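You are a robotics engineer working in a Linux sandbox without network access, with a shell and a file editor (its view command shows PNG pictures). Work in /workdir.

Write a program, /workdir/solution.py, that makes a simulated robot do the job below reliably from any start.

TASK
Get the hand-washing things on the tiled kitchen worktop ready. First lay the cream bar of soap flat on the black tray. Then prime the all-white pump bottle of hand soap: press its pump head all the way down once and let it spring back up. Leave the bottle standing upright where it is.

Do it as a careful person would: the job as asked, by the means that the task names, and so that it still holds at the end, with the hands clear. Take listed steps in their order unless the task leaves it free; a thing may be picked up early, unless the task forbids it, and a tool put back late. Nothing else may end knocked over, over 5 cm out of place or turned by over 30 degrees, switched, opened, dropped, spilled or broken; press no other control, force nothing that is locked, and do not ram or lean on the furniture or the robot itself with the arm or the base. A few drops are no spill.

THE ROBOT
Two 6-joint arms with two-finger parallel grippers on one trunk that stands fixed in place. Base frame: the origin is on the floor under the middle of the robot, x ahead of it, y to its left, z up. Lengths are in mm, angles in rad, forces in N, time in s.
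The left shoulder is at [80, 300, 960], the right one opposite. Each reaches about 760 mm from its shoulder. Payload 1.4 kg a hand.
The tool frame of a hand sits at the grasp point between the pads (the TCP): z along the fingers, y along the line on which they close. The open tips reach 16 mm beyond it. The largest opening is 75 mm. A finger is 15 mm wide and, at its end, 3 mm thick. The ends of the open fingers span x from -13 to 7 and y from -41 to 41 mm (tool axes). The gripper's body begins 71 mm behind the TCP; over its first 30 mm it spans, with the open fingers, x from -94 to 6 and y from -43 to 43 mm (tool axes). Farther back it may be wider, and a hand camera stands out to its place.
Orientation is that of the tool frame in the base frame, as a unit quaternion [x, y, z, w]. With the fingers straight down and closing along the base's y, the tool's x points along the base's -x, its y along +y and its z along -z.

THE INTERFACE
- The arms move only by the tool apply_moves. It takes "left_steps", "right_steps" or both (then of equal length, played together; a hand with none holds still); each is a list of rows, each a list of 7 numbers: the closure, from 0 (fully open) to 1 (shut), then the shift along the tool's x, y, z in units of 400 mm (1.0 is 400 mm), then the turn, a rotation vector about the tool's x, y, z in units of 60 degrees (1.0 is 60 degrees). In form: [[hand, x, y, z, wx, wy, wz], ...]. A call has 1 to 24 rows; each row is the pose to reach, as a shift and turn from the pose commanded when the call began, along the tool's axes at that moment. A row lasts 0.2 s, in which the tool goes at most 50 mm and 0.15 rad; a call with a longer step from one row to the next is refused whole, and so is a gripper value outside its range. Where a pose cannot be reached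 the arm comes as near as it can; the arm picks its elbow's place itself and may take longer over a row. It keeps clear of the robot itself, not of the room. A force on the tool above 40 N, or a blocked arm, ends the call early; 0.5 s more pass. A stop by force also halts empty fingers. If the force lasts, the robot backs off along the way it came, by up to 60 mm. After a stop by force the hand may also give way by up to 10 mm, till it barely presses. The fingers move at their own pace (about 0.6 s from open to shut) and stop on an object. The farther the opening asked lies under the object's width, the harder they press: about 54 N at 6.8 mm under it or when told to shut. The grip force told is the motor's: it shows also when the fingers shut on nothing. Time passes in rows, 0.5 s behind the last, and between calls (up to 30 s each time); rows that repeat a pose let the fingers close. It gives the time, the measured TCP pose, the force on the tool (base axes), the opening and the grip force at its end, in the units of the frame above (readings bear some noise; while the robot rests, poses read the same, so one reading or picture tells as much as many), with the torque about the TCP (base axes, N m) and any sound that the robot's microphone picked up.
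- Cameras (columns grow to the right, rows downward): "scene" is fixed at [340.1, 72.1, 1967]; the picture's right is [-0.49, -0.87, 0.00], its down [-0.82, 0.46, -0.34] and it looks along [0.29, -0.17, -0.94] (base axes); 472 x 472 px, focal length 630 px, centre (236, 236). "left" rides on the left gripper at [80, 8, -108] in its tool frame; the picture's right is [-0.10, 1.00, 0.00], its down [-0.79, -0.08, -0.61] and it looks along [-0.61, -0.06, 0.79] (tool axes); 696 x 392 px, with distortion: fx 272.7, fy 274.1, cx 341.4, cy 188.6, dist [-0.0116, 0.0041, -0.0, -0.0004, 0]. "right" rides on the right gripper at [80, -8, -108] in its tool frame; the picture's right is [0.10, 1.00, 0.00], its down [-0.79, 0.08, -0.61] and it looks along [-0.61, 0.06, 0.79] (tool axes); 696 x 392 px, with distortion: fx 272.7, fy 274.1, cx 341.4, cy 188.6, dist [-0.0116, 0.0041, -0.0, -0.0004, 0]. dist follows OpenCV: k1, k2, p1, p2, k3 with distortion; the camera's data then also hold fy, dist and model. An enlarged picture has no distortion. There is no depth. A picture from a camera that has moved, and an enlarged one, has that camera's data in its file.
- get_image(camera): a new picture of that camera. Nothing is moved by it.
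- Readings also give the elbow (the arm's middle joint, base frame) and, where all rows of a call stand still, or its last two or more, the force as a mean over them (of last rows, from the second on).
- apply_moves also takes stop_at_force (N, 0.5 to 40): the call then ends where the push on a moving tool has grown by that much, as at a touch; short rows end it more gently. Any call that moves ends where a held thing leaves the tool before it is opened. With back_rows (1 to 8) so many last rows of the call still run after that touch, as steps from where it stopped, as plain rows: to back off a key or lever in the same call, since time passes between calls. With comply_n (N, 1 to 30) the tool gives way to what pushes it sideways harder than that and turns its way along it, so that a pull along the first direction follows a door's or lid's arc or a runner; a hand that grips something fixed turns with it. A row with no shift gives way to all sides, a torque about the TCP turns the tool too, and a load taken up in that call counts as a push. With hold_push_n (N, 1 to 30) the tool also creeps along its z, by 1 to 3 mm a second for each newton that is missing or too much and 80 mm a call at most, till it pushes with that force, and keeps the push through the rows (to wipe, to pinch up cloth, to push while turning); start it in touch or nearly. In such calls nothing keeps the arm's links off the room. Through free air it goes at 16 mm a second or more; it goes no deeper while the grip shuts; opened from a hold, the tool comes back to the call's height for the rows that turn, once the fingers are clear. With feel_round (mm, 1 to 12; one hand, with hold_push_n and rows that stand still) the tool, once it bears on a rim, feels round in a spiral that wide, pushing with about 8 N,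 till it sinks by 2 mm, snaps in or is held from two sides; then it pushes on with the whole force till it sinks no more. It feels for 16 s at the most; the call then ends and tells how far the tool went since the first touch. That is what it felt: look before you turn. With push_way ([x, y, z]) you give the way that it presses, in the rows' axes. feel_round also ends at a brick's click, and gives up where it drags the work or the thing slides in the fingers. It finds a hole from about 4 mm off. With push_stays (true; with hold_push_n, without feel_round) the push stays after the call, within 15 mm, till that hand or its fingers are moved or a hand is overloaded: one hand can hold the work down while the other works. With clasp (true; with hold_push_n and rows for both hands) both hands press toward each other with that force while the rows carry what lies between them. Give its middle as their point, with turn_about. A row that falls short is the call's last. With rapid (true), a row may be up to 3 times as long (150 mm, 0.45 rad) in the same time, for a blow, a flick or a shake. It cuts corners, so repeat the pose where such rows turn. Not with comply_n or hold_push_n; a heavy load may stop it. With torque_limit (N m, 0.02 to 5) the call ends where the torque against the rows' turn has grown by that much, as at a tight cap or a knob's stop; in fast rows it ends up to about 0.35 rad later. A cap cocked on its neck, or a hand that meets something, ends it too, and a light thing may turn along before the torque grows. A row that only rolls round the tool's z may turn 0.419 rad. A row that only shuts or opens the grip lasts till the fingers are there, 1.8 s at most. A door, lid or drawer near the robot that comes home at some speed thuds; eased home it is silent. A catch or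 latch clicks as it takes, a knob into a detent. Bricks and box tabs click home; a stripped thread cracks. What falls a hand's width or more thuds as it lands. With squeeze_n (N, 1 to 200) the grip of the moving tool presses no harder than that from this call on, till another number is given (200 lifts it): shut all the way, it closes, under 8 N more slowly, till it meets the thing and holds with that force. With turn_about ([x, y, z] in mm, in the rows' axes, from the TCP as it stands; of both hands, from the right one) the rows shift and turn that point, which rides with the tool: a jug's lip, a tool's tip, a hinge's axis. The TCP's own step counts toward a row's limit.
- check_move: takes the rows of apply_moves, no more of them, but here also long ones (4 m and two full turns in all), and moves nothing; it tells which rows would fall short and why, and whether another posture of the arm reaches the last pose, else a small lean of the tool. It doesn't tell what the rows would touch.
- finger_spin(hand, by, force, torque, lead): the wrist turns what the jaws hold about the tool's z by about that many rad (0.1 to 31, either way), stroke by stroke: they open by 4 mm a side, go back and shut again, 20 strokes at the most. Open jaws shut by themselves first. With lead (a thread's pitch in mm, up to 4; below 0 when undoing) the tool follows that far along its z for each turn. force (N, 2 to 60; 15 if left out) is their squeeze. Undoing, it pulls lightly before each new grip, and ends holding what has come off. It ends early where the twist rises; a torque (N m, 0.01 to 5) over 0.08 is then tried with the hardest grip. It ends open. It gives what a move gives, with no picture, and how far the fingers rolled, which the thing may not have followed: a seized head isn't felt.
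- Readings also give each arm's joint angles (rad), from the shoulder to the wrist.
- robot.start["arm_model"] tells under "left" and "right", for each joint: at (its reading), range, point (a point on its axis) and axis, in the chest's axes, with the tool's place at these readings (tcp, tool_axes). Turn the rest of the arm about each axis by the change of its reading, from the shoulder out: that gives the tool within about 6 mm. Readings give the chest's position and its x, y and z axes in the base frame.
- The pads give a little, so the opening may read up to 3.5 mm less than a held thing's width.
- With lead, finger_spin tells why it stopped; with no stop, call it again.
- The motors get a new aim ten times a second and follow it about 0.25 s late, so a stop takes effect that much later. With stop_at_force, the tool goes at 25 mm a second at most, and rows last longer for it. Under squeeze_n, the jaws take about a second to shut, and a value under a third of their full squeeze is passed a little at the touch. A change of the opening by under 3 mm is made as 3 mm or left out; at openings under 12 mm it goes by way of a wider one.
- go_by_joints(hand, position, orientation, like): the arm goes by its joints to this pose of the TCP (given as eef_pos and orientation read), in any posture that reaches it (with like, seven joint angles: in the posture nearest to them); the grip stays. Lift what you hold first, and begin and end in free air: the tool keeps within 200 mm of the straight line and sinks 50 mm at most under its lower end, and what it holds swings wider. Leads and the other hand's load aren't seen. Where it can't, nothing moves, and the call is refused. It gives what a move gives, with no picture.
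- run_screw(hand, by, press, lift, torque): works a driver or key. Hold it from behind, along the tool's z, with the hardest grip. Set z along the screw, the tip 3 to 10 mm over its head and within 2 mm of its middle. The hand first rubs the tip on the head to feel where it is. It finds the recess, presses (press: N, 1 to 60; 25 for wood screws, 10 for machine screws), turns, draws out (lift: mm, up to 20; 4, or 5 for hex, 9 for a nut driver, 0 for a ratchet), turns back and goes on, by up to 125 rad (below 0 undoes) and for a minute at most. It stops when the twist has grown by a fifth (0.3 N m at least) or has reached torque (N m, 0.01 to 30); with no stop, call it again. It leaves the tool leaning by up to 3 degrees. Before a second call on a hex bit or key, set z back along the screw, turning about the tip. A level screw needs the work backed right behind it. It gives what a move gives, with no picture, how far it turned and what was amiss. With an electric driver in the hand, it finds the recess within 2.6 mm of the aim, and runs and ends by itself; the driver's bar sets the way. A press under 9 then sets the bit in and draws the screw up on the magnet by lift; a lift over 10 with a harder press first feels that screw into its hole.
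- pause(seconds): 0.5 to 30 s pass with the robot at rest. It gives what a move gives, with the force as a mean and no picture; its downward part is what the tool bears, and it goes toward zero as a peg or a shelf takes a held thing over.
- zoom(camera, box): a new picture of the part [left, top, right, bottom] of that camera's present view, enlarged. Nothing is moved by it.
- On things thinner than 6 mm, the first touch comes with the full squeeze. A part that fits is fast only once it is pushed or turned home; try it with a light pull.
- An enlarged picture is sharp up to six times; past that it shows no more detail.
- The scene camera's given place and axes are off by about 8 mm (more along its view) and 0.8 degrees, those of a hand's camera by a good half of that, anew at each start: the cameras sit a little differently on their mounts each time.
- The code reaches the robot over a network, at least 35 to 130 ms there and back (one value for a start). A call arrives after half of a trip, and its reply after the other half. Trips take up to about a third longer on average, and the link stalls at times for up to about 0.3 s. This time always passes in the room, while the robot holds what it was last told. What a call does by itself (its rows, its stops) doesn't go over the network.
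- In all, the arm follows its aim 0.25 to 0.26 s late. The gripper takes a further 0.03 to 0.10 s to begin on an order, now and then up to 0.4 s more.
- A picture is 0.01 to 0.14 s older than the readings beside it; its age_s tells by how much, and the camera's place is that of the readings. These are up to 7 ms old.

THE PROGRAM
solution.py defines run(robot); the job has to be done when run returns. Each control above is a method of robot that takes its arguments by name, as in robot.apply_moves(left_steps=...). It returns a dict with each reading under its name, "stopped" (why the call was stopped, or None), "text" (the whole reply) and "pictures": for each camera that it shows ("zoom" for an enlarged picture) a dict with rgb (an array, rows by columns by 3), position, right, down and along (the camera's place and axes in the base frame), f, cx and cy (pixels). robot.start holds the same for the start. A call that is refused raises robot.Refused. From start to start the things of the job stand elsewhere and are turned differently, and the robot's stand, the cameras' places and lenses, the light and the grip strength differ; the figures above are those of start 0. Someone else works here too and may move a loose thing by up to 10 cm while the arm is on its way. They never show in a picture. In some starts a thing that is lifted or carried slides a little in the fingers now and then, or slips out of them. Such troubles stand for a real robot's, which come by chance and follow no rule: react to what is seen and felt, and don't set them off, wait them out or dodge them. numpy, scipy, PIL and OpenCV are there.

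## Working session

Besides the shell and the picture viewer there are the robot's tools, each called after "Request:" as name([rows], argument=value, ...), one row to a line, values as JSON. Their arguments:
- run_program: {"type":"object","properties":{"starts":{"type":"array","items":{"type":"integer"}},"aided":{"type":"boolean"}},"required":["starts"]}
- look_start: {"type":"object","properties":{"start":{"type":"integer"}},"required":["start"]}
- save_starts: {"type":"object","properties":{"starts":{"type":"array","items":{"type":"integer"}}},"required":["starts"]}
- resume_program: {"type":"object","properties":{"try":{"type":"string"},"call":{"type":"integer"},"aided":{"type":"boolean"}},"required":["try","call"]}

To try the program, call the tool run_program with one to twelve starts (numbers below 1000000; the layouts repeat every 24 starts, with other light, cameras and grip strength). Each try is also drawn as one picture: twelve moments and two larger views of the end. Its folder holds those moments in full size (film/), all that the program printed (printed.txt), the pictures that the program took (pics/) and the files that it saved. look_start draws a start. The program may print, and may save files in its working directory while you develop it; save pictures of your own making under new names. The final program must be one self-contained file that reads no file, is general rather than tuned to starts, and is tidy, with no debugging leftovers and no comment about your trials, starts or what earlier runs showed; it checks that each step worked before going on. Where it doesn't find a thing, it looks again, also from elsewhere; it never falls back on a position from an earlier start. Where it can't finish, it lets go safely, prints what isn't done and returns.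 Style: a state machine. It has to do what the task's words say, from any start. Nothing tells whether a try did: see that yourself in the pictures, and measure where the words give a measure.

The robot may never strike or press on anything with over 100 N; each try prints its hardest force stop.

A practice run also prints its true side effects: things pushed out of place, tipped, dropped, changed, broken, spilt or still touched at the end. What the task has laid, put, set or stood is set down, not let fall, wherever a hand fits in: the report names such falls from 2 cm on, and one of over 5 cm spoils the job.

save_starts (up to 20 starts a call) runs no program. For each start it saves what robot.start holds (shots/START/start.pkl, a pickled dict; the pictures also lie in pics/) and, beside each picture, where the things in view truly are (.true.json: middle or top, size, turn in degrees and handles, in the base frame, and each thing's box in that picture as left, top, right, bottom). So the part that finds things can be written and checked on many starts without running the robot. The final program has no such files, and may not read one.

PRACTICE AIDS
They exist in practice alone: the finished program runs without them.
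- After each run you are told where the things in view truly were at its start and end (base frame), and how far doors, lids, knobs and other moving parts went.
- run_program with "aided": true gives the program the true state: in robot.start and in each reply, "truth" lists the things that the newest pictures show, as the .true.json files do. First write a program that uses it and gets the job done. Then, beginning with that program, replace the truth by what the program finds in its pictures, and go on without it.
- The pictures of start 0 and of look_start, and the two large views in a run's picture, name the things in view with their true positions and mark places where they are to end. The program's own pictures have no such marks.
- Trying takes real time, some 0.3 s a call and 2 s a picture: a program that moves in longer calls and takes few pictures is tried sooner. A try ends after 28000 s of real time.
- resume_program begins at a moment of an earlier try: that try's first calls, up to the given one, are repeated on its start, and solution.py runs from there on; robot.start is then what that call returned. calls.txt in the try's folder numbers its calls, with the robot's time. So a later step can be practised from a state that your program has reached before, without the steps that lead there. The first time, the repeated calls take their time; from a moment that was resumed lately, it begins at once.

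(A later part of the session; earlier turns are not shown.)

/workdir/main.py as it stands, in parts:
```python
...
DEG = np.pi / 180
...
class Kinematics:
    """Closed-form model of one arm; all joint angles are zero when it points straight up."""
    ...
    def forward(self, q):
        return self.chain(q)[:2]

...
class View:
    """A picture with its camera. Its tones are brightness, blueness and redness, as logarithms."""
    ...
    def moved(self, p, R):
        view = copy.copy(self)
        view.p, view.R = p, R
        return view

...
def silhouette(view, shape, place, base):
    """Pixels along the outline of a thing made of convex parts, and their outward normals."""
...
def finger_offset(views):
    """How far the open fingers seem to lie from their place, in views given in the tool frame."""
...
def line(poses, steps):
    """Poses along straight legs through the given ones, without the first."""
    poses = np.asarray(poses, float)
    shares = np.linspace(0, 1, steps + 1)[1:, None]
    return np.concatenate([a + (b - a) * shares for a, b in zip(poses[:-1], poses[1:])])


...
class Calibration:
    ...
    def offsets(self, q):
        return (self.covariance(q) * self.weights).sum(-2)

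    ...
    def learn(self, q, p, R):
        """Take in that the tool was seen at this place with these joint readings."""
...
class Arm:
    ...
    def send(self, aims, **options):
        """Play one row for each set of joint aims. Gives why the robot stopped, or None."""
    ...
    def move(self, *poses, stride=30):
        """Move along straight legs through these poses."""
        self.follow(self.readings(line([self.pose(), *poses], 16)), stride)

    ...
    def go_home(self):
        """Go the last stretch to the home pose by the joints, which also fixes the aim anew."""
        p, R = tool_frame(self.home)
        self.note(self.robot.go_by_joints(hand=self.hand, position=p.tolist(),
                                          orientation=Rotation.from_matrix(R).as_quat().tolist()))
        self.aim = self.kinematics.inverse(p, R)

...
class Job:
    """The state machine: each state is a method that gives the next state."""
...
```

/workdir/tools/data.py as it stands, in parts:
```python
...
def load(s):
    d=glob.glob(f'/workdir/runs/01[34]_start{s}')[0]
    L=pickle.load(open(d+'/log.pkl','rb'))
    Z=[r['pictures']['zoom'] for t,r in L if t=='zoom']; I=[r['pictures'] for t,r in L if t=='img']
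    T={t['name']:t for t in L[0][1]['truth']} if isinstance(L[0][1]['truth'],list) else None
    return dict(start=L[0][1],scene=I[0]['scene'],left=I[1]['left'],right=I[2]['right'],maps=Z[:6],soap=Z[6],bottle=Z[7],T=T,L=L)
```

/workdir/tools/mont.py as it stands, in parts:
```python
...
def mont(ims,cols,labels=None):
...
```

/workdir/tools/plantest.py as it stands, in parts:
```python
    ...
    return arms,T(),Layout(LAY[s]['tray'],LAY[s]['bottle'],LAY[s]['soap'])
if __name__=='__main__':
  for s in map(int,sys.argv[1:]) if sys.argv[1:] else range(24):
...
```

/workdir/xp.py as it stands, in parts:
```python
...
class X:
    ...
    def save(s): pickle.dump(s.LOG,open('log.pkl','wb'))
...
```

Request:
run_program(starts=[0,2], aided=true)

```text
start 0: the program ran to its end; ended at 289 s after 210 calls; force stops 0; side effects: none; picture: runs/015_start0/film.png
truly, at the start (base frame, mm): bar of soap middle [654.0, 75.0, 892.0], turned -56.0 degrees; tea tray top [729.0, -204.0, 885.0], turned 86.0 degrees; hand soap pump middle [732.0, -162.0, 1050.0], slid to -0.0 (shut 0.0, open 13.0); left burner knob middle [507.0, -430.0, 780.0], turned to -0.0 degrees (shut 0.0, open 150.0); rear burner knob middle [507.0, -430.0, 700.0], turned to 0.0 degrees (shut 0.0, open 150.0); lacquer tray middle [729.0, -204.0, 889.0], turned 86.0 degrees; hand soap bottle middle [732.0, -154.0, 957.0], turned -3.0 degrees; chopstick drawer middle [702.0, -61.0, 767.0], slid to 0.0 (shut 0.0, open 400.0); right sink cupboard door middle [523.0, 448.0, 505.0], turned to 0.0 degrees (shut 0.0, open 100.0); fish grill drawer middle [602.0, -655.0, 704.0], slid to 0.0 (shut 0.0, open 320.0)
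truly, at the end (base frame, mm): bar of soap middle [700.0, -292.0, 897.0], turned 8.0 degrees; tea tray top [756.0, -214.0, 885.0], turned 85.0 degrees; hand soap pump middle [760.0, -172.0, 1050.0], slid to -0.0 (shut 0.0, open 13.0); hand soap bottle middle [760.0, -163.0, 957.0], turned -5.0 degrees; lacquer tray middle [756.0, -214.0, 889.0], turned 85.0 degrees; chopstick drawer middle [702.0, -61.0, 767.0], slid to 0.0 (shut 0.0, open 400.0)
truly, parts that move: hand soap pump slides from 0 (shut) to 13 (open) mm: -0 at the start, -0 to -0 on the way, -0 at the end; left burner knob turns from 0 (shut) to 150 (open) degrees: -0 at the start, -0 to -0 on the way, -0 at the end; rear burner knob turns from 0 (shut) to 150 (open) degrees: 0 at the start, 0 to 0 on the way, 0 at the end; chopstick drawer slides from 0 (shut) to 400 (open) mm: 0 at the start, 0 to 0 on the way, 0 at the end; right sink cupboard door turns from 0 (shut) to 100 (open) degrees: 0 at the start, 0 to 0 on the way, 0 at the end; fish grill drawer slides from 0 (shut) to 320 (open) mm: 0 at the start, 0 to 0 on the way, 0 at the end
pick: the soap is out of reach
press: the right arm stopped in row 4 (right hand): the arm was blocked; the commanded pose is now the measured one
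press: the right arm stopped in row 4 (right hand): the arm was blocked; the commanded pose is now the measured one
recover: the right arm stopped in row 21 (right hand): the arm was blocked; the commanded pose is now the measured one
press: the right arm stopped in row 4 (right hand): the arm was blocked; the commanded pose is now the measured one
recover: the right arm stopped in row 20 (right hand): the arm was blocked; the commanded pose is now the measured one
press: the right arm stopped in row 6 (right hand): the arm was blocked; the commanded pose is now the measured one
recover: the right arm stopped in row 20 (right hand): the arm was blocked; the commanded pose is now the measured one
press: the right arm stopped in row 5 (right hand): the arm was blocked; the commanded pose is now the measured one
press: the right arm stopped in row 5 (right hand): the arm was blocked; the commanded pose is now the measured one
Not done: the pump is not primed.

start 2: the program ran to its end; ended at 15 s after 19 calls; force stops 0; side effects: none; picture: runs/015_start2/film.png
truly, at the start (base frame, mm): bar of soap middle [627.0, 86.0, 892.0], turned -134.0 degrees; tea tray top [636.0, -260.0, 886.0], turned -77.0 degrees; hand soap pump middle [646.0, -301.0, 1051.0], slid to -0.0 (shut 0.0, open 13.0); left burner knob middle [507.0, -430.0, 780.0], turned to -0.0 degrees (shut 0.0, open 150.0); lacquer tray middle [636.0, -260.0, 890.0], turned -77.0 degrees; rear burner knob middle [507.0, -430.0, 700.0], turned to 0.0 degrees (shut 0.0, open 150.0); hand soap bottle middle [647.0, -309.0, 957.0], turned -167.0 degrees; chopstick drawer middle [702.0, -61.0, 767.0], slid to 0.0 (shut 0.0, open 400.0); right sink cupboard door middle [523.0,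 448.0, 505.0], turned to 0.0 degrees (shut 0.0, open 100.0); fish grill drawer middle [602.0, -655.0, 704.0], slid to 0.0 (shut 0.0, open 320.0)
truly, at the end (base frame, mm): bar of soap middle [627.0, 86.0, 892.0], turned -134.0 degrees; tea tray top [636.0, -260.0, 886.0], turned -77.0 degrees; hand soap pump middle [646.0, -301.0, 1051.0], slid to -0.0 (shut 0.0, open 13.0); lacquer tray middle [636.0, -260.0, 890.0], turned -77.0 degrees; chopstick drawer middle [702.0, -61.0, 767.0], slid to 0.0 (shut 0.0, open 400.0); hand soap bottle middle [647.0, -309.0, 957.0], turned -167.0 degrees
truly, parts that move: hand soap pump slides from 0 (shut) to 13 (open) mm: -0 at the start, -0 to -0 on the way, -0 at the end; left burner knob turns from 0 (shut) to 150 (open) degrees: -0 at the start, -0 to -0 on the way, -0 at the end; rear burner knob turns from 0 (shut) to 150 (open) degrees: 0 at the start, 0 to 0 on the way, 0 at the end; chopstick drawer slides from 0 (shut) to 400 (open) mm: 0 at the start, 0 to 0 on the way, 0 at the end; right sink cupboard door turns from 0 (shut) to 100 (open) degrees: 0 at the start, 0 to 0 on the way, 0 at the end; fish grill drawer slides from 0 (shut) to 320 (open) mm: 0 at the start, 0 to 0 on the way, 0 at the end
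            ~~~~~~~~~~^^^^^^^^^^^^^^^^^^^^^^^^^^^^^^^^^^^^^^^^^^^
  File "/workdir/main.py", line 929, in drawn_back
    back = -distance * tool_frame(poses)[1][..., 2]
                       ~~~~~~~~~~^^^^^^^
  File "/workdir/main.py", line 601, in tool_frame
    R = attitude(pose[..., 3], pose[..., 4], pose[..., 5])
                 ~~~~^^^^^^^^
TypeError: 'NoneType' object is not subscriptable
```

```bash
cd /workdir && head -62 runs/015_start0/trace.txt | cut -c1-260; echo; head -12 runs/015_start2/trace.txt | cut -c1-260
```

```text
> prepare 0  
> survey 7  
   soap [647.7  89.9 124.3] tray [ 723.5 -185.5   87.1] bottle [ 729.1 -137.1   -5.6] | true [654.  75. 892. -56.   0.] [ 729. -204.  889.   86.    0.] [ 732. -154.  957.   -3.    0.] 9s
> choose 16  
> pick 16 left Hold(tilt=0.8028514559173916, along=-8, cost=2, height=5.0) [572.8  56.6 885.   25.2  46.    0. ] [580.   60.   25.2]
   look 18 left True pose [581.4 128.8 950.9 -14.9  33.1   3.8] moved [-4.3 18.4 -6.9  4.5 -2.7  3.9] 1.3s
   grip 19 left 0 74.9
   settle 21 [-1.  -0.6  5.5] -> [-0.4 -0.3 -0.3  0.2 -0.  -0.1] 1
   look 22 left True pose [621.  123.7 919.  -55.8  45.6  -0. ] moved [-1.6 -2.3 -0.4 -0.3 -0.4  0. ] 1.2s
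   settle 25 [0.1 1.1 5.1] -> [ 0.8  0.8 -0.8  0.5 -0.   0.1] 2
   grip 26 left 1 47.5
> carry 26 left 
   settle 29 [-3.6  0.9  0.3] -> [ 0.4  0.4 -0.2  0.1 -0.1 -0. ] 2
   settle 34 [-2.1  0.2 -1.1] -> [ 0.2 -0.2 -1.3 -0.1  0.1 -0.3] 3
   look 35 left True pose [572.8  57.9 909.8  24.9  45.9  -0.6] moved [-0.2  1.5 -1.9 -0.2 -0.2 -0.3] 1.2s
> put 35 left 
   settle 37 [-2.3  0.9  0.4] -> [-0.4 -0.1  0.8 -0.4 -0.3 -0.5] 1
   grip 39 left 0.21 59.4
> survey 42  
   soap [582.   61.7  24.2] tray [ 723.4 -185.4   87.2] bottle [ 729.1 -137.1   -5.5] | true [587.  47. 892.  23.   0.] [ 729. -204.  889.   86.    0.] [ 732. -154.  957.   -3.    0.] 4s
> choose 46  
> pick 46 right Hold(tilt=0.7330382858376184, along=-4, cost=0.5, height=5.0) [ 685.5 -265.1  890.     3.2   42.     0. ] [ 689.5 -264.9    3.2]
   look 48 right True pose [536.8   2.9 977.4  30.8  41.6   2.9] moved [-10.5  24.3  12.9   1.3   5.3   2.9] 1.2s
   grip 49 right 0 74.9
   settle 51 [-1.4 -1.2  3.7] -> [1.6 1.1 0.9 0.1 0.7 0.2] 1
   look 52 right True pose [549.9  43.5 922.5  30.1  42.6   0.1] moved [-1.  -0.8 -0.6 -0.2 -0.  -0.1] 1.0s
  TROUBLE the soap is out of reach
> recover 52 right 
   grip 53 right 0 74.9
> survey 56  
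   soap [581.9  61.6  24.3] tray [ 723.4 -185.5   87.1] bottle [ 729.1 -137.1   -5.6] | true [587.  47. 892.  23.   0.] [ 729. -204.  889.   86.    0.] [ 732. -154.  957.   -3.    0.] 4s
> choose 60  
> pick 60 right Hold(tilt=0.8028514559173916, along=-8, cost=2, height=5.0) [ 685.3 -272.9  890.    12.6   46.     0. ] [ 693.1 -271.1   12.6]
   grip 61 right 0 74.9
   settle 63 [-0.4 -1.7  4.1] -> [ 0.   0.2  2.2  0.2  0.2 -0. ] 1
   look 64 right True pose [542.8  44.  922.1  24.4  46.2  -0. ] moved [ 0.9  0.3  0.1 -0.1  0.1 -0. ] 1.0s
   settle 70 [-3.9 -1.   3.7] -> [ 0.1  0.3 -0.6  0.1 -0.1  0.1] 5
   grip 71 right 1 47.2
> carry 71 right 
   settle 74 [ -3.   -3.  -16.8] -> [-0.6  0.3  2.7  0.2  0.1  0.2] 2
   settle 81 [-2.6  1.1  1.1] -> [-0.6 -0.3 -2.9  0.1 -0.5  0.2] 5
   look 82 right True pose [ 673.7 -270.2  910.2   13.3   45.6    0.4] moved [-11.    3.    0.1   0.6   0.    0.3] 1.4s
> put 82 right 
   settle 88 [-4.8  1.  -0.2] -> [ 1.  -0.3  2.8 -0.2  0.6 -0.2] 5
   grip 90 right 0.21 59.4
> survey 93  
   soap [ 697.  -272.9    8.4] tray [ 750.4 -194.6   85.8] bottle [ 757.4 -146.2   -5.5] | true [ 700. -292.  897.    8.    0.] [ 756. -214.  889.   85.    0.] [ 760. -163.  957.   -5.    0.] 10s
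> press 102  
   grip 103 right 1 0.0
   settle 108 [-2.9 -6.2 -2.3] -> [-0.1  1.3 -2.   0.1  0.  -0.2] 4
   settle 111 [-2.7  0.1  3.3] -> [ 0.2 -0.   1.4 -0.  -0.2  0. ] 1
   STOP 114 stopped in row 4 (right hand): the arm was blocked; the commanded pose is now the measured one
  TROUBLE the right arm stopped in row 4 (right hand): the arm was blocked; the commanded pose is now the measured one
> recover 114 right 
   grip 115 right 0 74.9
> survey 118  
   soap [ 697.  -272.9    8.5] tray [ 750.4 -194.6   85.8] bottle [ 757.4 -146.1   83.4] | true [ 700. -292.  897.    8.    0.] [ 756. -214.  889.   85.    0.] [ 760. -163.  957.   -5.    0.] 5s
> press 122  
   grip 123 right 1 0.0
   settle 127 [-2.1 -4.8 -1.3] -> [ 0.5  0.5  2.8  0.1  0.4 -0. ] 3
   settle 131 [-0.6  0.3  4.8] -> [ 0.4 -0.5 -1.  -0.3 -0.3  0. ] 2
   STOP 134 stopped in row 4 (right hand): the arm was blocked; the commanded pose is now the measured one

> prepare 0  
> survey 7  
   soap [623.3  70.1  46.2] tray [ 631.5 -273.7  103. ] bottle [ 643.4 -321.1   14.9] | true [ 627.   86.  892. -134.    0.] [ 636. -260.  890.  -77.    0.] [ 647. -309.  957. -167.    0.] 9s
> choose 16  
> pick 16 right Hold(tilt=0.8377580409572782, along=-14, cost=4, height=5.0) [ 617.  -208.9  890.    -1.    48.     0. ] [ 631.  -209.2   -1. ]
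   look 18 right True pose [563.9 -76.5 967.1  26.2  38.5  -2. ] moved [ -4.3 -10.9   8.7   1.7   3.1  -1.9] 1.5s
   grip 19 right 0 74.9
Traceback (most recent call last):
  File "/workdir/dev.py", line 66, in run
    try: (fn or main.run)(spy)
         ~~~~~~~~~~~~~~~~^^^^^
  File "/workdir/main.py", line 1387, in run
```

View /workdir/runs/015_start0/film.png

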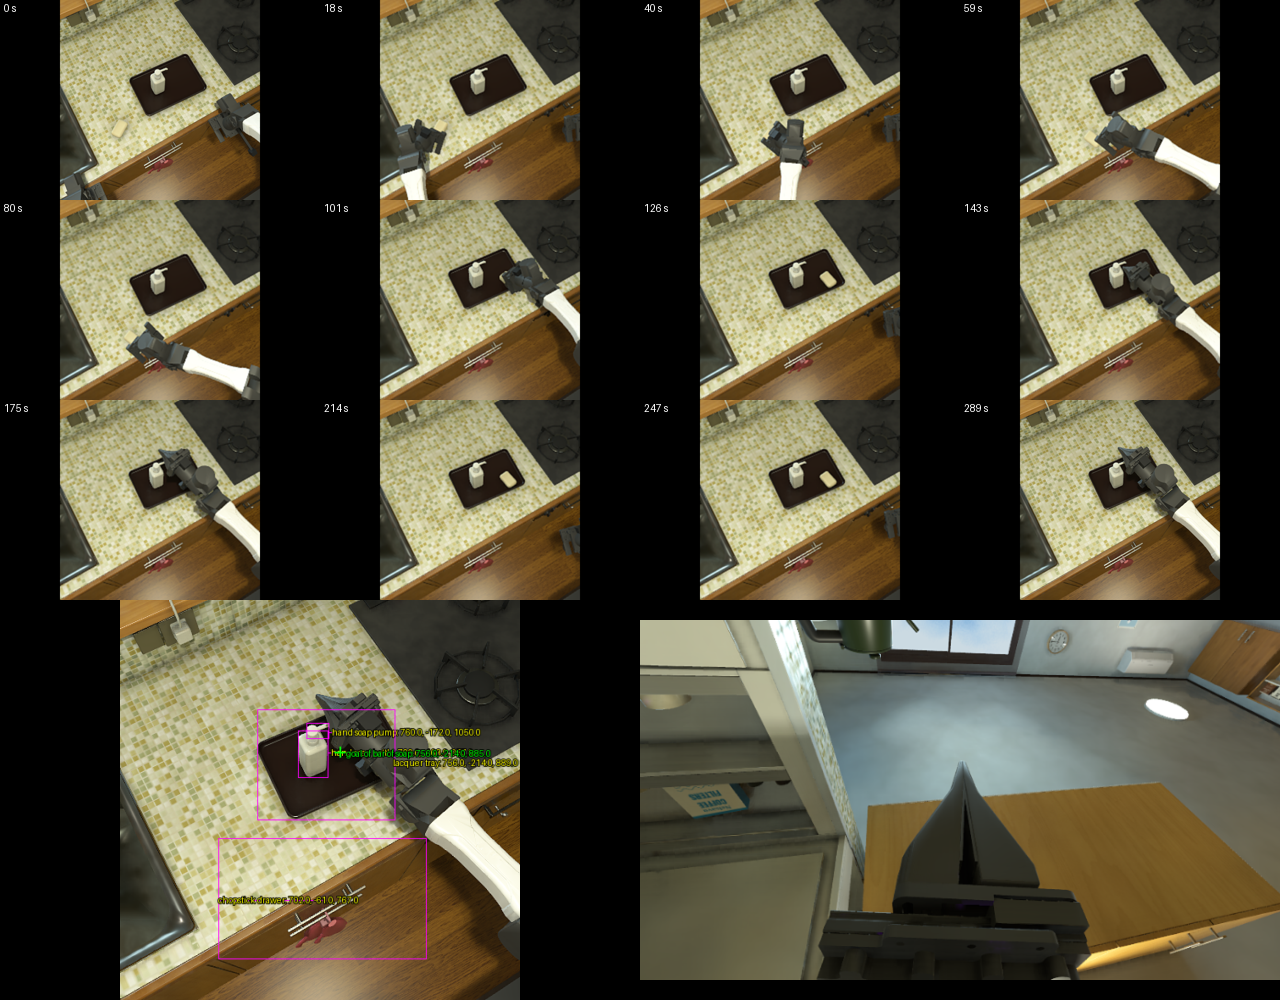

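```bash
cd /workdir && cat > tools/lg.py <<'E'
import sys,pickle,glob; sys.path[:0]=['/workdir','/workdir/tools']
from main import *; from mont import *
np.set_printoptions(precision=1,suppress=True,linewidth=220)
P6=np.array([1,1,1,1/DEG,1/DEG,1/DEG])
def log(run): return pickle.load(open(f'/workdir/runs/{run}/log.pkl','rb'))
def calls(L): return [None]+[e for e in L if e[0]=='call']
def tru(r,n):
    for t in r.get('truth') or []:
        if t['name']==n: return np.r_[t['centre'],t.get('yaw',0),t.get('tilt',0)]
def rgb(C,n): return list(C[n][3]['pictures'].values())[0]['rgb']
E
python - <<'E'
import sys; sys.path[:0]=['/workdir/tools']
from lg import *
L=log('015_start0'); C=calls(L); K=Kinematics(L[0][1],'right'); n=0
for e in L:
    if e[0]=='call':
        n+=1
        if 60<n<94 and e[3].get('pictures'): print(n,e[1],'tray',tru(e[3],'lacquer tray'),'soap',tru(e[3],'bar of soap'))
    if e[0]=='send' and (71<n<93 or 111<n<115):
        r=C[n][3]; print(n,len(e[4]),'aim',K.forward(e[4][-1])[0],'got',K.forward(e[5])[0],'dq',(e[5]-e[4][-1])/DEG,'F',r['right_force'])
        if n==114: print(K.forward(e[4])[0][:8],e[4][:8]/DEG, r['text'][-400:])
E
```

```text
64 get_image tray [ 729. -204.  889.   86.    0.] soap [587.  47. 892.  23.   0.]
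72 6 aim [581.2  29.4 914. ] got [578.2  26.6 898.2] dq [-0.1  1.4 -0.   0.8 -0.1 -0. ] F [1.3, 1.7, -2.1]
73 4 aim [583.9  32.1 930. ] got [579.1  28.7 910.9] dq [-0.1  1.4  0.4  1.  -0.3 -0. ] F [5.4, 2.6, -1.6]
74 3 aim [585.9  32.8 933.2] got [580.7  29.7 916.7] dq [-0.1  1.1  0.3  1.3 -0.4 -0. ] F [2.4, 0.9, -1.0]
76 26 aim [ 678.7 -291.5  913.9] got [ 676.1 -290.3  915.2] dq [ 0.2 -0.4  0.2  0.6  0.3  0.1] F [0.1, -0.2, 0.3]
77 3 aim [ 681.2 -292.7  912.6] got [ 676.3 -291.9  906.9] dq [ 0.2 -0.7  2.2 -0.4  0.4  0.3] F [-8.8, 0.2, -2.6]
78 3 aim [ 683.4 -292.2  919.7] got [ 680.6 -292.   912.5] dq [0.1 0.5 0.1 0.6 0.5 0.3] F [-0.2, 0.3, -0.5]
79 3 aim [ 681.5 -291.7  921.1] got [ 678.7 -292.   911. ] dq [ 0.1  1.1 -0.6  1.   0.5  0.4] F [1.2, 0.2, -1.2]
80 3 aim [ 681.4 -291.2  924. ] got [ 677.5 -291.6  909.8] dq [0.  1.  0.4 0.6 0.5 0.5] F [0.2, -0.6, -2.3]
81 3 aim [ 682.5 -291.   928.2] got [ 678.1 -291.7  911.3] dq [ 0.   1.6 -0.3  1.2  0.4  0.4] F [1.2, 0.3, -2.8]
82 get_image tray [ 759. -213.  889.   86.    0.] soap [ 685. -287.  920.   12.    1.]
83 7 aim [ 690.  -294.7  899. ] got [ 685.3 -293.7  899.2] dq [ 0.1 -0.5  0.5  1.  -0.1  0. ] F [7.1, 0.4, 2.3]
84 3 aim [ 694.7 -295.7  898.8] got [ 694.2 -292.2  904.2] dq [ 0.2 -1.4  1.8 -1.  -0.3  0.1] F [8.1, -0.2, 2.3]
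85 3 aim [ 690.5 -298.1  893.6] got [ 693.1 -294.3  902. ] dq [ 0.2 -1.2  1.2 -1.4 -0.5  0.3] F [10.8, -0.5, 4.0]
86 3 aim [ 687.4 -298.5  890.7] got [ 695.  -294.5  902.7] dq [ 0.2 -0.8  0.1 -1.9 -0.6  0.4] F [7.4, 0.8, 2.2]
87 3 aim [ 682.2 -298.7  887.1] got [ 691.  -294.5  900.9] dq [ 0.2 -0.5 -0.9 -1.5 -0.6  0.4] F [-2.2, 0.5, 1.1]
88 3 aim [ 681.2 -298.8  885.2] got [ 690.9 -294.9  901.5] dq [ 0.2 -1.3  0.4 -2.6 -0.6  0.4] F [-4.5, 0.8, 1.1]
89 10 aim [ 689.8 -294.6  885. ] got [ 694.4 -293.7  900.6] dq [-0.  -0.6 -1.4  0.2 -0.3  0.1] F [-5.2, 0.0, 2.0]
90 5 aim [ 689.8 -294.6  885. ] got [ 694.  -293.7  899.8] dq [-0.  -0.6 -1.3  0.2 -0.3  0.1] F [-2.9, -0.1, 0.2]
91 9 aim [ 656.4 -299.9  932.9] got [ 652.8 -296.3  915.8] dq [ 0.5  0.9  1.4 -0.6  0.6  0.6] F [-8.2, 1.5, -3.5]
92 13 aim [ 377.5 -366.1  990.7] got [ 382.9 -364.   989.4] dq [ 0.5  0.7 -0.2 -1.   0.1  0.2] F [3.1, -0.7, 1.2]
113 6 aim [ 772.7 -168.  1065.8] got [ 772.9 -169.2 1049.5] dq [-0.1  0.7  0.6  0.7 -0.1  0. ] F [9.4, 1.8, 0.7]
114 4 aim [ 772.2 -166.8 1082.1] got [ 772.2 -167.2 1051.9] dq [-0.1  3.4 -3.6  4.3 -0.1 -0. ] F [-0.5, -0.6, 0.4]
[[ 772.6 -167.7 1069.8]
 [ 772.3 -167.1 1078. ]
 [ 772.2 -166.8 1082.1]
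 [ 772.2 -166.8 1082.1]] [[10.5 64.1 21.1 15.1 -0.8 -2.1]
 [10.5 63.7 20.8 14.8 -0.8 -2.1]
 [10.5 63.5 20.6 14.6 -0.8 -2.1]
 [10.5 63.5 20.6 14.6 -0.8 -2.1]] er_force: 41.0
right_joint angles: [0.183, 1.169, 0.0, 0.297, 0.33, 1.555, -0.037]
right_elbow: [319.1, -252.0, 1063.1]
right joints allow a turn about the tool's z of: [2.094, -1.92]
chest position: [0.0, -0.0, 959.8]
chest axes: [[1.0, 0.0, -0.0001], [0.0, 1.0, 0.0], [0.0001, 0.0, 1.0]]
stops so far: 1
stopped in row 4 (right hand): the arm was blocked; the commanded pose is now the measured one
```

```bash
cd /workdir && cat > tools/fric.py <<'E'
from lg import *
def plot(D,name):
    # D: list of (x,y,color) arrays per panel
    ims=[]
    for title,x,y,c,xr,yr in D:
        im=np.full((300,440,3),255,np.uint8)
        for v in range(-int(yr),int(yr)+1): yy=int(150-v/yr*145); cv2.line(im,(0,yy),(440,yy),(225,225,225) if v else (0,0,0))
        xx=int((0-xr[0])/(xr[1]-xr[0])*440); cv2.line(im,(xx,0),(xx,300),(0,0,0))
        for a,b,k in zip(x,y,c): cv2.circle(im,(int((np.clip(a,*xr)-xr[0])/(xr[1]-xr[0])*438),int(150-b/yr*145)),2,[(255,0,0),(0,0,255),(0,160,0),(200,0,200),(0,170,170),(200,150,0)][int(k)%6],-1)
        cv2.putText(im,title,(5,15),0,.5,(0,0,0)); ims.append(im)
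    save(name,mont(ims,3))
if __name__=='__main__':
    R=[]
    for k,run in enumerate(sys.argv[1:]):
        for e in log(run):
            if e[0]=='send' and not e[6] and e[4][-1][2]>0.55: R.append(np.r_[e[5]-e[2],e[5]-e[4][-1],2*k+(e[1]=='left')])
    R=np.array(R)
    plot([(f'j{j} err vs move (deg)',R[:,j]/DEG,R[:,6+j]/DEG,R[:,12],(-6,6),4) for j in range(6)],'/workdir/view/a.png')
E
cd tools && python fric.py 015_start0
```

```text
(no output)
```

View /workdir/view/a.png

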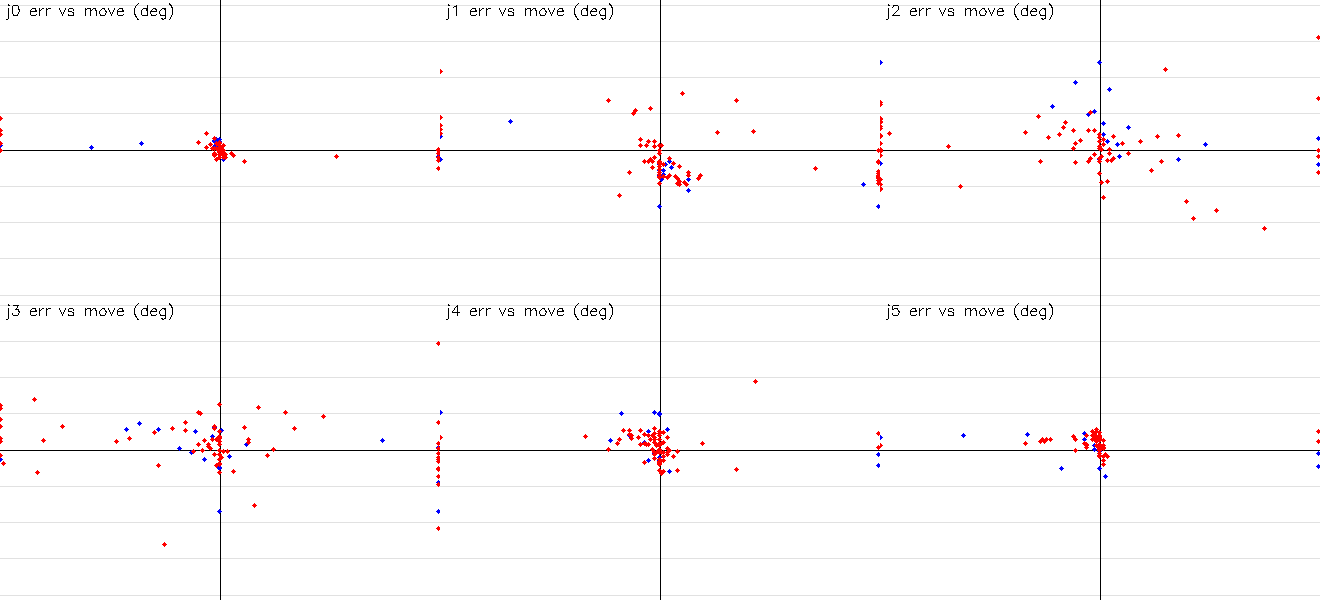

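```bash
cd /workdir && cat > solution.py <<'E'
import sys
sys.path.insert(0,'/workdir')
import dev,pickle
from main import *
def exp(robot):
    J=Job(robot); a=J.arms[0]
    rows = [[0, 0, 0, -rise / 400, 0, 0, 0] for rise in (20, 40, 60, 80)]
    robot.apply_moves(left_steps=rows, right_steps=rows); a.go_home(); out=[]
    for pose in ([660,300,960,0,45*DEG,0],[770,300,1070,0,84*DEG,0]):
        a.move(np.array(pose)); q0=a.aim.copy()
        for j in (1,2,3):
            for k in [1,2,3,4,5,6,5,4,3,2,1,0,-1,-2,-3,-4,-3,-2,-1,0]:
                q=q0.copy(); q[j]+=k*0.6*DEG; st=a.send(np.array([q,q])); out.append(np.r_[j,k*0.6,(a.q-q0)/DEG,st is not None])
    pickle.dump(out,open('out.pkl','wb'))
def run(robot):
    dev.run(robot,exp)
E
```

```text
(no output)
```

Request:
run_program(starts=[0], aided=true)

```text
start 0: the program ran to its end; ended at 125 s after 124 calls; force stops 0; side effects: none; picture: runs/016_start0/film.png
truly, at the start (base frame, mm): bar of soap middle [654.0, 75.0, 892.0], turned -56.0 degrees; tea tray top [729.0, -204.0, 885.0], turned 86.0 degrees; hand soap pump middle [732.0, -162.0, 1050.0], slid to -0.0 (shut 0.0, open 13.0); left burner knob middle [507.0, -430.0, 780.0], turned to -0.0 degrees (shut 0.0, open 150.0); rear burner knob middle [507.0, -430.0, 700.0], turned to 0.0 degrees (shut 0.0, open 150.0); lacquer tray middle [729.0, -204.0, 889.0], turned 86.0 degrees; hand soap bottle middle [732.0, -154.0, 957.0], turned -3.0 degrees; chopstick drawer middle [702.0, -61.0, 767.0], slid to 0.0 (shut 0.0, open 400.0); right sink cupboard door middle [523.0, 448.0, 505.0], turned to 0.0 degrees (shut 0.0, open 100.0); fish grill drawer middle [602.0, -655.0, 704.0], slid to 0.0 (shut 0.0, open 320.0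)
truly, at the end (base frame, mm): bar of soap middle [654.0, 75.0, 892.0], turned -56.0 degrees; tea tray top [729.0, -204.0, 885.0], turned 86.0 degrees; hand soap pump middle [732.0, -162.0, 1050.0], slid to -0.0 (shut 0.0, open 13.0); left burner knob middle [507.0, -430.0, 780.0], turned to -0.0 degrees (shut 0.0, open 150.0); rear burner knob middle [507.0, -430.0, 700.0], turned to 0.0 degrees (shut 0.0, open 150.0); lacquer tray middle [729.0, -204.0, 889.0], turned 86.0 degrees; hand soap bottle middle [732.0, -154.0, 957.0], turned -3.0 degrees; chopstick drawer middle [702.0, -61.0, 767.0], slid to 0.0 (shut 0.0, open 400.0); steel scourer middle [1054.0, 569.0, 896.0]
truly, parts that move: hand soap pump slides from 0 (shut) to 13 (open) mm: -0 at the start, -0 to -0 on the way, -0 at the end; left burner knob turns from 0 (shut) to 150 (open) degrees: -0 at the start, -0 to -0 on the way, -0 at the end; rear burner knob turns from 0 (shut) to 150 (open) degrees: 0 at the start, 0 to 0 on the way, 0 at the end; chopstick drawer slides from 0 (shut) to 400 (open) mm: 0 at the start, 0 to 0 on the way, 0 at the end; right sink cupboard door turns from 0 (shut) to 100 (open) degrees: 0 at the start, 0 to 0 on the way, 0 at the end; fish grill drawer slides from 0 (shut) to 320 (open) mm: 0 at the start, 0 to 0 on the way, 0 at the end
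```

```bash
cd /workdir && python - <<'E'
import pickle,numpy as np
np.set_printoptions(precision=1,suppress=True,linewidth=220)
o=np.array(pickle.load(open('runs/016_start0/out.pkl','rb'))).reshape(6,20,-1)
for b in o:
    print('joint',b[0,0],'stops',b[:,-1].sum()); print(b[:,[1,3,4,5]].T)
E
```

```text
joint 1.0 stops 0.0
[[ 0.6  1.2  1.8  2.4  3.   3.6  3.   2.4  1.8  1.2  0.6  0.  -0.6 -1.2 -1.8 -2.4 -1.8 -1.2 -0.6  0. ]
 [-0.5  0.3  0.8  1.3  1.7  2.2  2.7  2.7  2.6  2.1  1.3  1.3  0.4 -0.6 -1.  -1.4 -1.6 -1.6 -1.4 -0.9]
 [ 1.1  0.7  0.5  0.8  0.8  1.3  0.1  0.1  0.1  0.7  0.1 -0.7 -0.1  0.7  0.7  0.5  1.1  0.8  0.7  0.7]
 [-0.9 -0.4 -0.5 -0.3 -0.4 -0.7  0.  -0.2 -0.1 -0.6 -0.1  0.7  0.4 -0.1 -0.2 -0.1 -0.7 -0.1 -0.4 -0.3]]
joint 2.0 stops 0.0
[[ 0.6  1.2  1.8  2.4  3.   3.6  3.   2.4  1.8  1.2  0.6  0.  -0.6 -1.2 -1.8 -2.4 -1.8 -1.2 -0.6  0. ]
 [-0.6 -0.6 -0.5 -0.5 -0.5 -0.5 -0.3 -0.4 -0.4 -0.3 -0.3 -0.3 -0.2 -0.2 -0.1 -0.2 -0.1  0.   0.   0.1]
 [ 0.5  0.9  1.7  2.1  3.5  3.5  3.2  2.7  2.1  1.2  0.9 -0.5 -0.5 -1.2 -2.  -2.4 -1.9 -2.  -1.3 -0.4]
 [ 0.  -0.1 -0.3  0.1 -0.4 -0.2  0.   0.3  0.2  0.5  0.2  0.4  0.   0.4  0.2  0.5  0.1  0.6  0.3  0.1]]
joint 3.0 stops 0.0
[[ 0.6  1.2  1.8  2.4  3.   3.6  3.   2.4  1.8  1.2  0.6  0.  -0.6 -1.2 -1.8 -2.4 -1.8 -1.2 -0.6  0. ]
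 [ 0.1  0.1  0.1  0.1  0.1  0.1  0.   0.   0.   0.1  0.   0.   0.   0.   0.   0.   0.   0.   0.   0. ]
 [-0.3  0.1  0.4  0.3  0.9  0.7 -0.3 -0.3 -0.7 -0.3 -0.3  0.1  0.3  0.1  0.1 -0.1 -0.  -0.   0.4  0.4]
 [ 0.4  0.7  1.4  2.4  2.5  3.   3.3  2.6  2.4  1.7  1.5  0.4 -0.3 -0.8 -1.2 -1.8 -1.8 -1.2 -0.5 -0.3]]
joint 1.0 stops 0.0
[[ 0.6  1.2  1.8  2.4  3.   3.6  3.   2.4  1.8  1.2  0.6  0.  -0.6 -1.2 -1.8 -2.4 -1.8 -1.2 -0.6  0. ]
 [-0.3  0.2  0.7  1.4  1.8  2.3  2.2  2.2  2.2  2.1  1.6  1.4  0.9  0.1 -0.7 -1.  -1.  -1.  -1.  -0.9]
 [ 0.5  0.5  0.5  0.5  0.6  0.9  0.7  0.2  0.  -0.1 -0.3 -0.3 -0.4 -0.4 -0.1 -0.3 -0.3 -0.2 -0.1  0. ]
 [ 0.3 -0.1 -0.1  0.  -0.2 -0.4 -0.2  0.3  0.4  0.3  0.2  0.4  0.4  0.2 -0.1  0.4 -0.1  0.   0.   0. ]]
joint 2.0 stops 0.0
[[ 0.6  1.2  1.8  2.4  3.   3.6  3.   2.4  1.8  1.2  0.6  0.  -0.6 -1.2 -1.8 -2.4 -1.8 -1.2 -0.6  0. ]
 [-0.9 -0.7 -0.7 -0.7 -0.6 -0.6 -0.6 -0.6 -0.7 -0.7 -0.7 -0.7 -0.7 -0.7 -0.7 -0.7 -0.6 -0.6 -0.6 -0.5]
 [ 0.4  0.9  2.2  2.7  2.8  2.9  2.9  2.7  1.9  1.4  1.   0.8  0.5 -0.3 -1.4 -2.  -2.  -1.7 -0.9 -0.1]
 [ 0.3  0.1 -0.3 -0.4 -0.2  0.   0.   0.2  0.2  0.4  0.4  0.1  0.2 -0.1  0.3  0.4  0.5  0.2 -0.1  0.3]]
joint 3.0 stops 0.0
[[ 0.6  1.2  1.8  2.4  3.   3.6  3.   2.4  1.8  1.2  0.6  0.  -0.6 -1.2 -1.8 -2.4 -1.8 -1.2 -0.6  0. ]
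 [-0.5 -0.5 -0.5 -0.5 -0.5 -0.5 -0.5 -0.5 -0.5 -0.5 -0.5 -0.5 -0.5 -0.5 -0.5 -0.5 -0.5 -0.5 -0.5 -0.5]
 [-0.1 -0.1  0.2  0.2  0.2  0.2  0.6  0.4  0.2  0.2  0.5  0.6  0.6  0.6  0.6  0.6  0.6  0.6  0.6  0.5]
 [ 0.4  0.8  1.9  1.9  2.7  3.   2.5  2.7  2.1  1.9  0.6  0.2 -0.7 -1.  -1.3 -2.  -1.9 -1.7 -1.5 -0.6]]
```

```bash
cd /workdir && cat > tools/cal.py <<'E'
from lg import *
class Rb: pass
L=log(sys.argv[1]); r=Rb(); r.start=L[0][1] if L[0][0]=='start' else None
C=calls(L)
arms={h:Arm(r,h) for h in('left','right')}
for h,a in arms.items():
    v=[View(c[3]['pictures'][h]) for c in C[1:] if h in c[3].get('pictures',{})][0].moved(a.first_view.p,a.first_view.R)
    o,m=finger_offset([a.first_view,v]); a.camera_place=a.first_view.p-o; print(h,'finger',o,round(m,2))
for e in L:
    if e[0]=='look' and e[3]:
        a=arms[e[1]]; a.q=e[2]; R=e[5]@a.first_view.R.T; a.calibration.learn(a.q,e[4]-R@a.camera_place,R)
        o=a.calibration.offsets(a.q); print(e[6],e[1],'q',a.q/DEG,'d',o[:6]/DEG,o[6:])
    if e[0]=='pic' and e[5]>100 and e[5]<135:
        a=arms[e[1]]; a.q=e[2]; o=a.calibration.offsets(a.q); print('pic',e[5],a.q/DEG,o[:6]/DEG,o[6:],e[6]*P6)
E
cd tools && python cal.py 015_start0; python - <<'E'
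import sys; sys.path[:0]=['/workdir/tools']
from lg import *
L=log('015_start0'); C=calls(L); ims=[]
for e in L:
    if e[0]=='pic' and e[5] in (22,64,82,109,112,132):
        im=rgb(C,e[5]).copy(); v=View(C[e[5]][3]['pictures'][e[1]]).moved(e[3],e[4])
        Y=[x for x in L if x[0]=='state' and x[2]<=e[5]][-1][3]
        lk=[x for x in L if x[0]=='look' and x[6]==e[5]]
        if lk: v=v.moved(lk[0][4],lk[0][5])
        for sh,pl,b in((BOTTLE_SHAPE,Y.bottle,TRAY_FLOOR),(SOAP_SHAPE,Y.soap,Y.soap_base)):
            for u in silhouette(v,sh,pl,b)[0]: cv2.circle(im,tuple(int(round(x)) for x in u),1,(255,0,0),-1)
        ims.append(im)
save('/workdir/view/a.png',mont(ims,2))
E
```

```text
left finger [  1.7   2.4 -10. ] 0.67
right finger [0.6 4.8 1.7] 0.68
18 left q [-19.9  42.3  52.9  49.   -0.3  -0.5] d [ 0.8 -0.1  0.7  2.2 -2.   0.9] [1.8 0.5 0.5]
22 left q [-11.3  48.7  53.4  39.1  32.5  34. ] d [ 0.3 -0.3  0.9  2.3 -2.3  0.8] [2.8 1.9 0.5]
35 left q [-34.8  50.4  50.9  48.1 -36.2 -50.6] d [ 0.4 -0.2  1.1  1.9 -1.9  0.4] [3.5 5.2 0.3]
48 right q [29.8 42.9 50.4 50.4  0.2  0.3] d [ 1.5 -0.  -0.6 -4.7  0.1  3. ] [-19.8  -0.8  -1.6]
52 right q [33.2 51.4 48.4 42.9  2.8  0.4] d [ 1.8  0.2 -0.8 -4.7  0.5  3.2] [-19.8  -3.8  -0.9]
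64 right q [34.9 45.4 61.2 33.1  8.3  5.3] d [ 1.7  0.5 -1.2 -4.5  0.5  3.2] [-20.4  -3.3  -1.1]
82 right q [ -0.8  59.4  37.8  43.   -8.8 -11.3] d [ 0.3 -0.  -0.4 -4.5 -1.   1.9] [-30.2  12.1  -1. ]
pic 109 [ 10.4  31.1  80.6 -10.7  -1.2  -2.2] [ 0.   0.  -0.5 -4.6 -0.9  1.8] [-29.4  11.7  -1. ] [ 674.8 -163.1 1078.4   12.5   84.    -0.2]
pic 112 [10.4 42.9 59.2 -0.9 -1.  -2. ] [ 0.   0.  -0.5 -4.6 -0.9  1.8] [-29.6  11.8  -1. ] [ 718.9 -154.8 1087.1   12.4   83.8    0. ]
pic 128 [ 10.3  31.   80.1 -10.5  -1.3  -2. ] [ 0.   0.  -0.5 -4.6 -0.9  1.8] [-29.4  11.7  -1. ] [ 675.4 -163.9 1083.2   12.5   84.4   -0. ]
pic 132 [10.5 43.  59.5 -1.1 -0.7 -2. ] [ 0.   0.  -0.5 -4.6 -0.9  1.8] [-29.6  11.8  -1. ] [ 719.  -155.2 1084.7   12.1   83.7    0. ]
```

View /workdir/view/a.png

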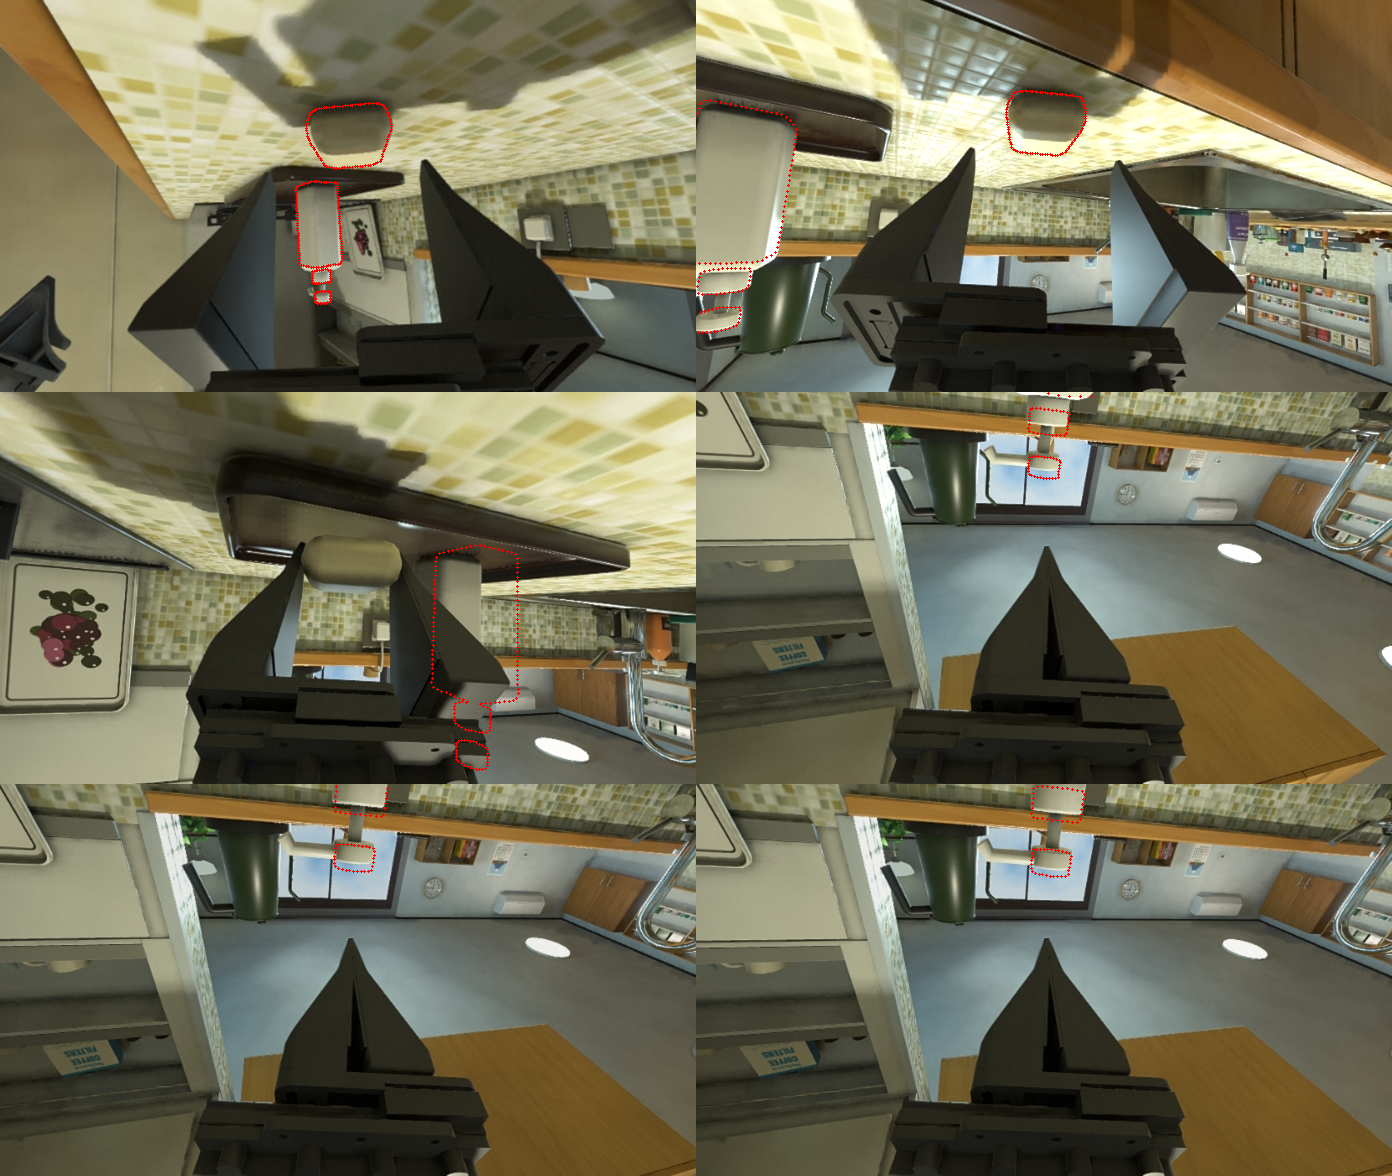

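```bash
cd /workdir && python - <<'E'
import sys; sys.path[:0]=['/workdir/tools']
from lg import *
L=log('015_start0'); C=calls(L); K=Kinematics(L[0][1],'right'); n=0
for e in L:
    if e[0]=='call': n+=1
    if e[0]=='send' and n>110:
        r=C[n][3]; k=int(e[6].split()[3])-1 if e[6] else -1
        pa=K.forward(e[4][k])[0]; pg=K.forward(e[5])[0]
        if e[6] or np.linalg.norm(pa-pg)>15: print(n,k+1,len(e[4]),'from',K.forward(e[2])[0],'aim',pa,'got',pg,'err %.0f'%np.linalg.norm(pa-pg),'el',e[4][k][2]/DEG//1,e[5][2]/DEG//1,'STOP' if e[6] else '')
E
```

```text
113 0 6 from [ 727.3 -175.7 1070.8] aim [ 772.7 -168.  1065.8] got [ 772.9 -169.2 1049.5] err 16 el 21.0 21.0 
114 4 4 from [ 772.9 -169.2 1049.5] aim [ 772.2 -166.8 1082.1] got [ 772.2 -167.2 1051.9] err 30 el 20.0 17.0 STOP
115 0 5 from [ 772.2 -167.2 1051.9] aim [ 772.2 -167.2 1051.9] got [ 774.4 -167.5 1070.6] err 19 el 17.0 16.0 
116 0 7 from [ 774.4 -167.5 1070.6] aim [ 763.9 -169.5 1095.4] got [ 765.9 -168.3 1047.1] err 48 el 14.0 21.0 
117 0 24 from [ 765.9 -168.3 1047.1] aim [ 377.5 -366.1  990.7] got [ 373.9 -363.   972.8] err 19 el 110.0 113.0 
133 0 6 from [ 727.4 -176.1 1068.4] aim [ 772.7 -167.9 1065.8] got [ 772.1 -168.5 1047.2] err 19 el 21.0 22.0 
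134 4 4 from [ 772.1 -168.5 1047.2] aim [ 772.6 -167.4 1084.4] got [ 771.  -167.7 1095.4] err 11 el 20.0 23.0 STOP
136 0 7 from [ 771.  -167.7 1097.2] aim [ 761.5 -169.7 1122.3] got [ 764.3 -168.2 1068.9] err 53 el 14.0 19.0 
137 21 21 from [ 764.3 -168.2 1068.9] aim [ 377.5 -366.1  990.7] got [ 364.9 -365.3  974.9] err 20 el 110.0 112.0 STOP
153 0 6 from [ 726.8 -176.3 1068.3] aim [ 772.6 -167.9 1065.8] got [ 772.9 -167.8 1049.8] err 16 el 21.0 18.0 
154 4 4 from [ 772.9 -167.8 1049.8] aim [ 771.7 -168.2 1081.7] got [ 774.3 -167.5 1054.5] err 27 el 24.0 21.0 STOP
155 0 5 from [ 774.3 -167.5 1054.5] aim [ 774.3 -167.5 1054.5] got [ 773.4 -167.7 1072.5] err 18 el 21.0 21.0 
156 0 8 from [ 773.4 -167.7 1072.5] aim [ 763.8 -169.6 1097.8] got [ 762.8 -169.6 1076.4] err 21 el 14.0 23.0 
157 20 20 from [ 762.8 -169.6 1076.4] aim [ 377.5 -366.1  990.7] got [ 368.1 -364.2  975.2] err 18 el 110.0 113.0 STOP
173 6 6 from [ 727.2 -175.5 1069.5] aim [ 772.8 -167.9 1065.8] got [ 772.4 -167.4 1020.8] err 45 el 21.0 18.0 STOP
174 5 5 from [ 772.4 -167.4 1020.8] aim [ 772.4 -167.4 1020.8] got [ 773.5 -168.6 1027.2] err 7 el 18.0 19.0 STOP
175 0 7 from [ 773.5 -168.6 1027.2] aim [ 764.3 -170.4 1053.2] got [ 763.2 -169.1 1023.2] err 30 el 14.0 19.0 
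176 20 20 from [ 763.2 -169.1 1023.2] aim [ 377.5 -366.1  990.7] got [ 371.3 -363.2  974.6] err 17 el 110.0 113.0 STOP
193 0 6 from [ 727.4 -175.6 1069.7] aim [ 772.7 -168.  1065.8] got [ 772.3 -168.8 1045.7] err 20 el 21.0 23.0 
194 5 5 from [ 772.3 -168.8 1045.7] aim [ 772.3 -167.3 1085.8] got [ 773.  -168.4 1053.5] err 32 el 18.0 18.0 STOP
195 5 5 from [ 773.  -168.4 1053.5] aim [ 773.  -168.4 1053.5] got [ 771.7 -168.7 1101. ] err 48 el 18.0 15.0 STOP
196 0 5 from [ 771.7 -168.7 1101. ] aim [ 760.4 -170.8 1125. ] got [ 764.1 -170.1 1045.5] err 80 el 14.0 20.0 
197 0 24 from [ 764.1 -170.1 1045.5] aim [ 377.5 -366.1  990.7] got [ 366.5 -364.3  975.9] err 19 el 110.0 110.0 
209 0 6 from [ 726.3 -175.5 1068.7] aim [ 772.8 -168.  1065.8] got [ 773.6 -167.1 1042.7] err 23 el 21.0 21.0 
210 5 5 from [ 773.6 -167.1 1042.7] aim [ 771.1 -169.  1088.9] got [ 773.8 -169.7 1031.6] err 57 el 20.0 19.0 STOP
```

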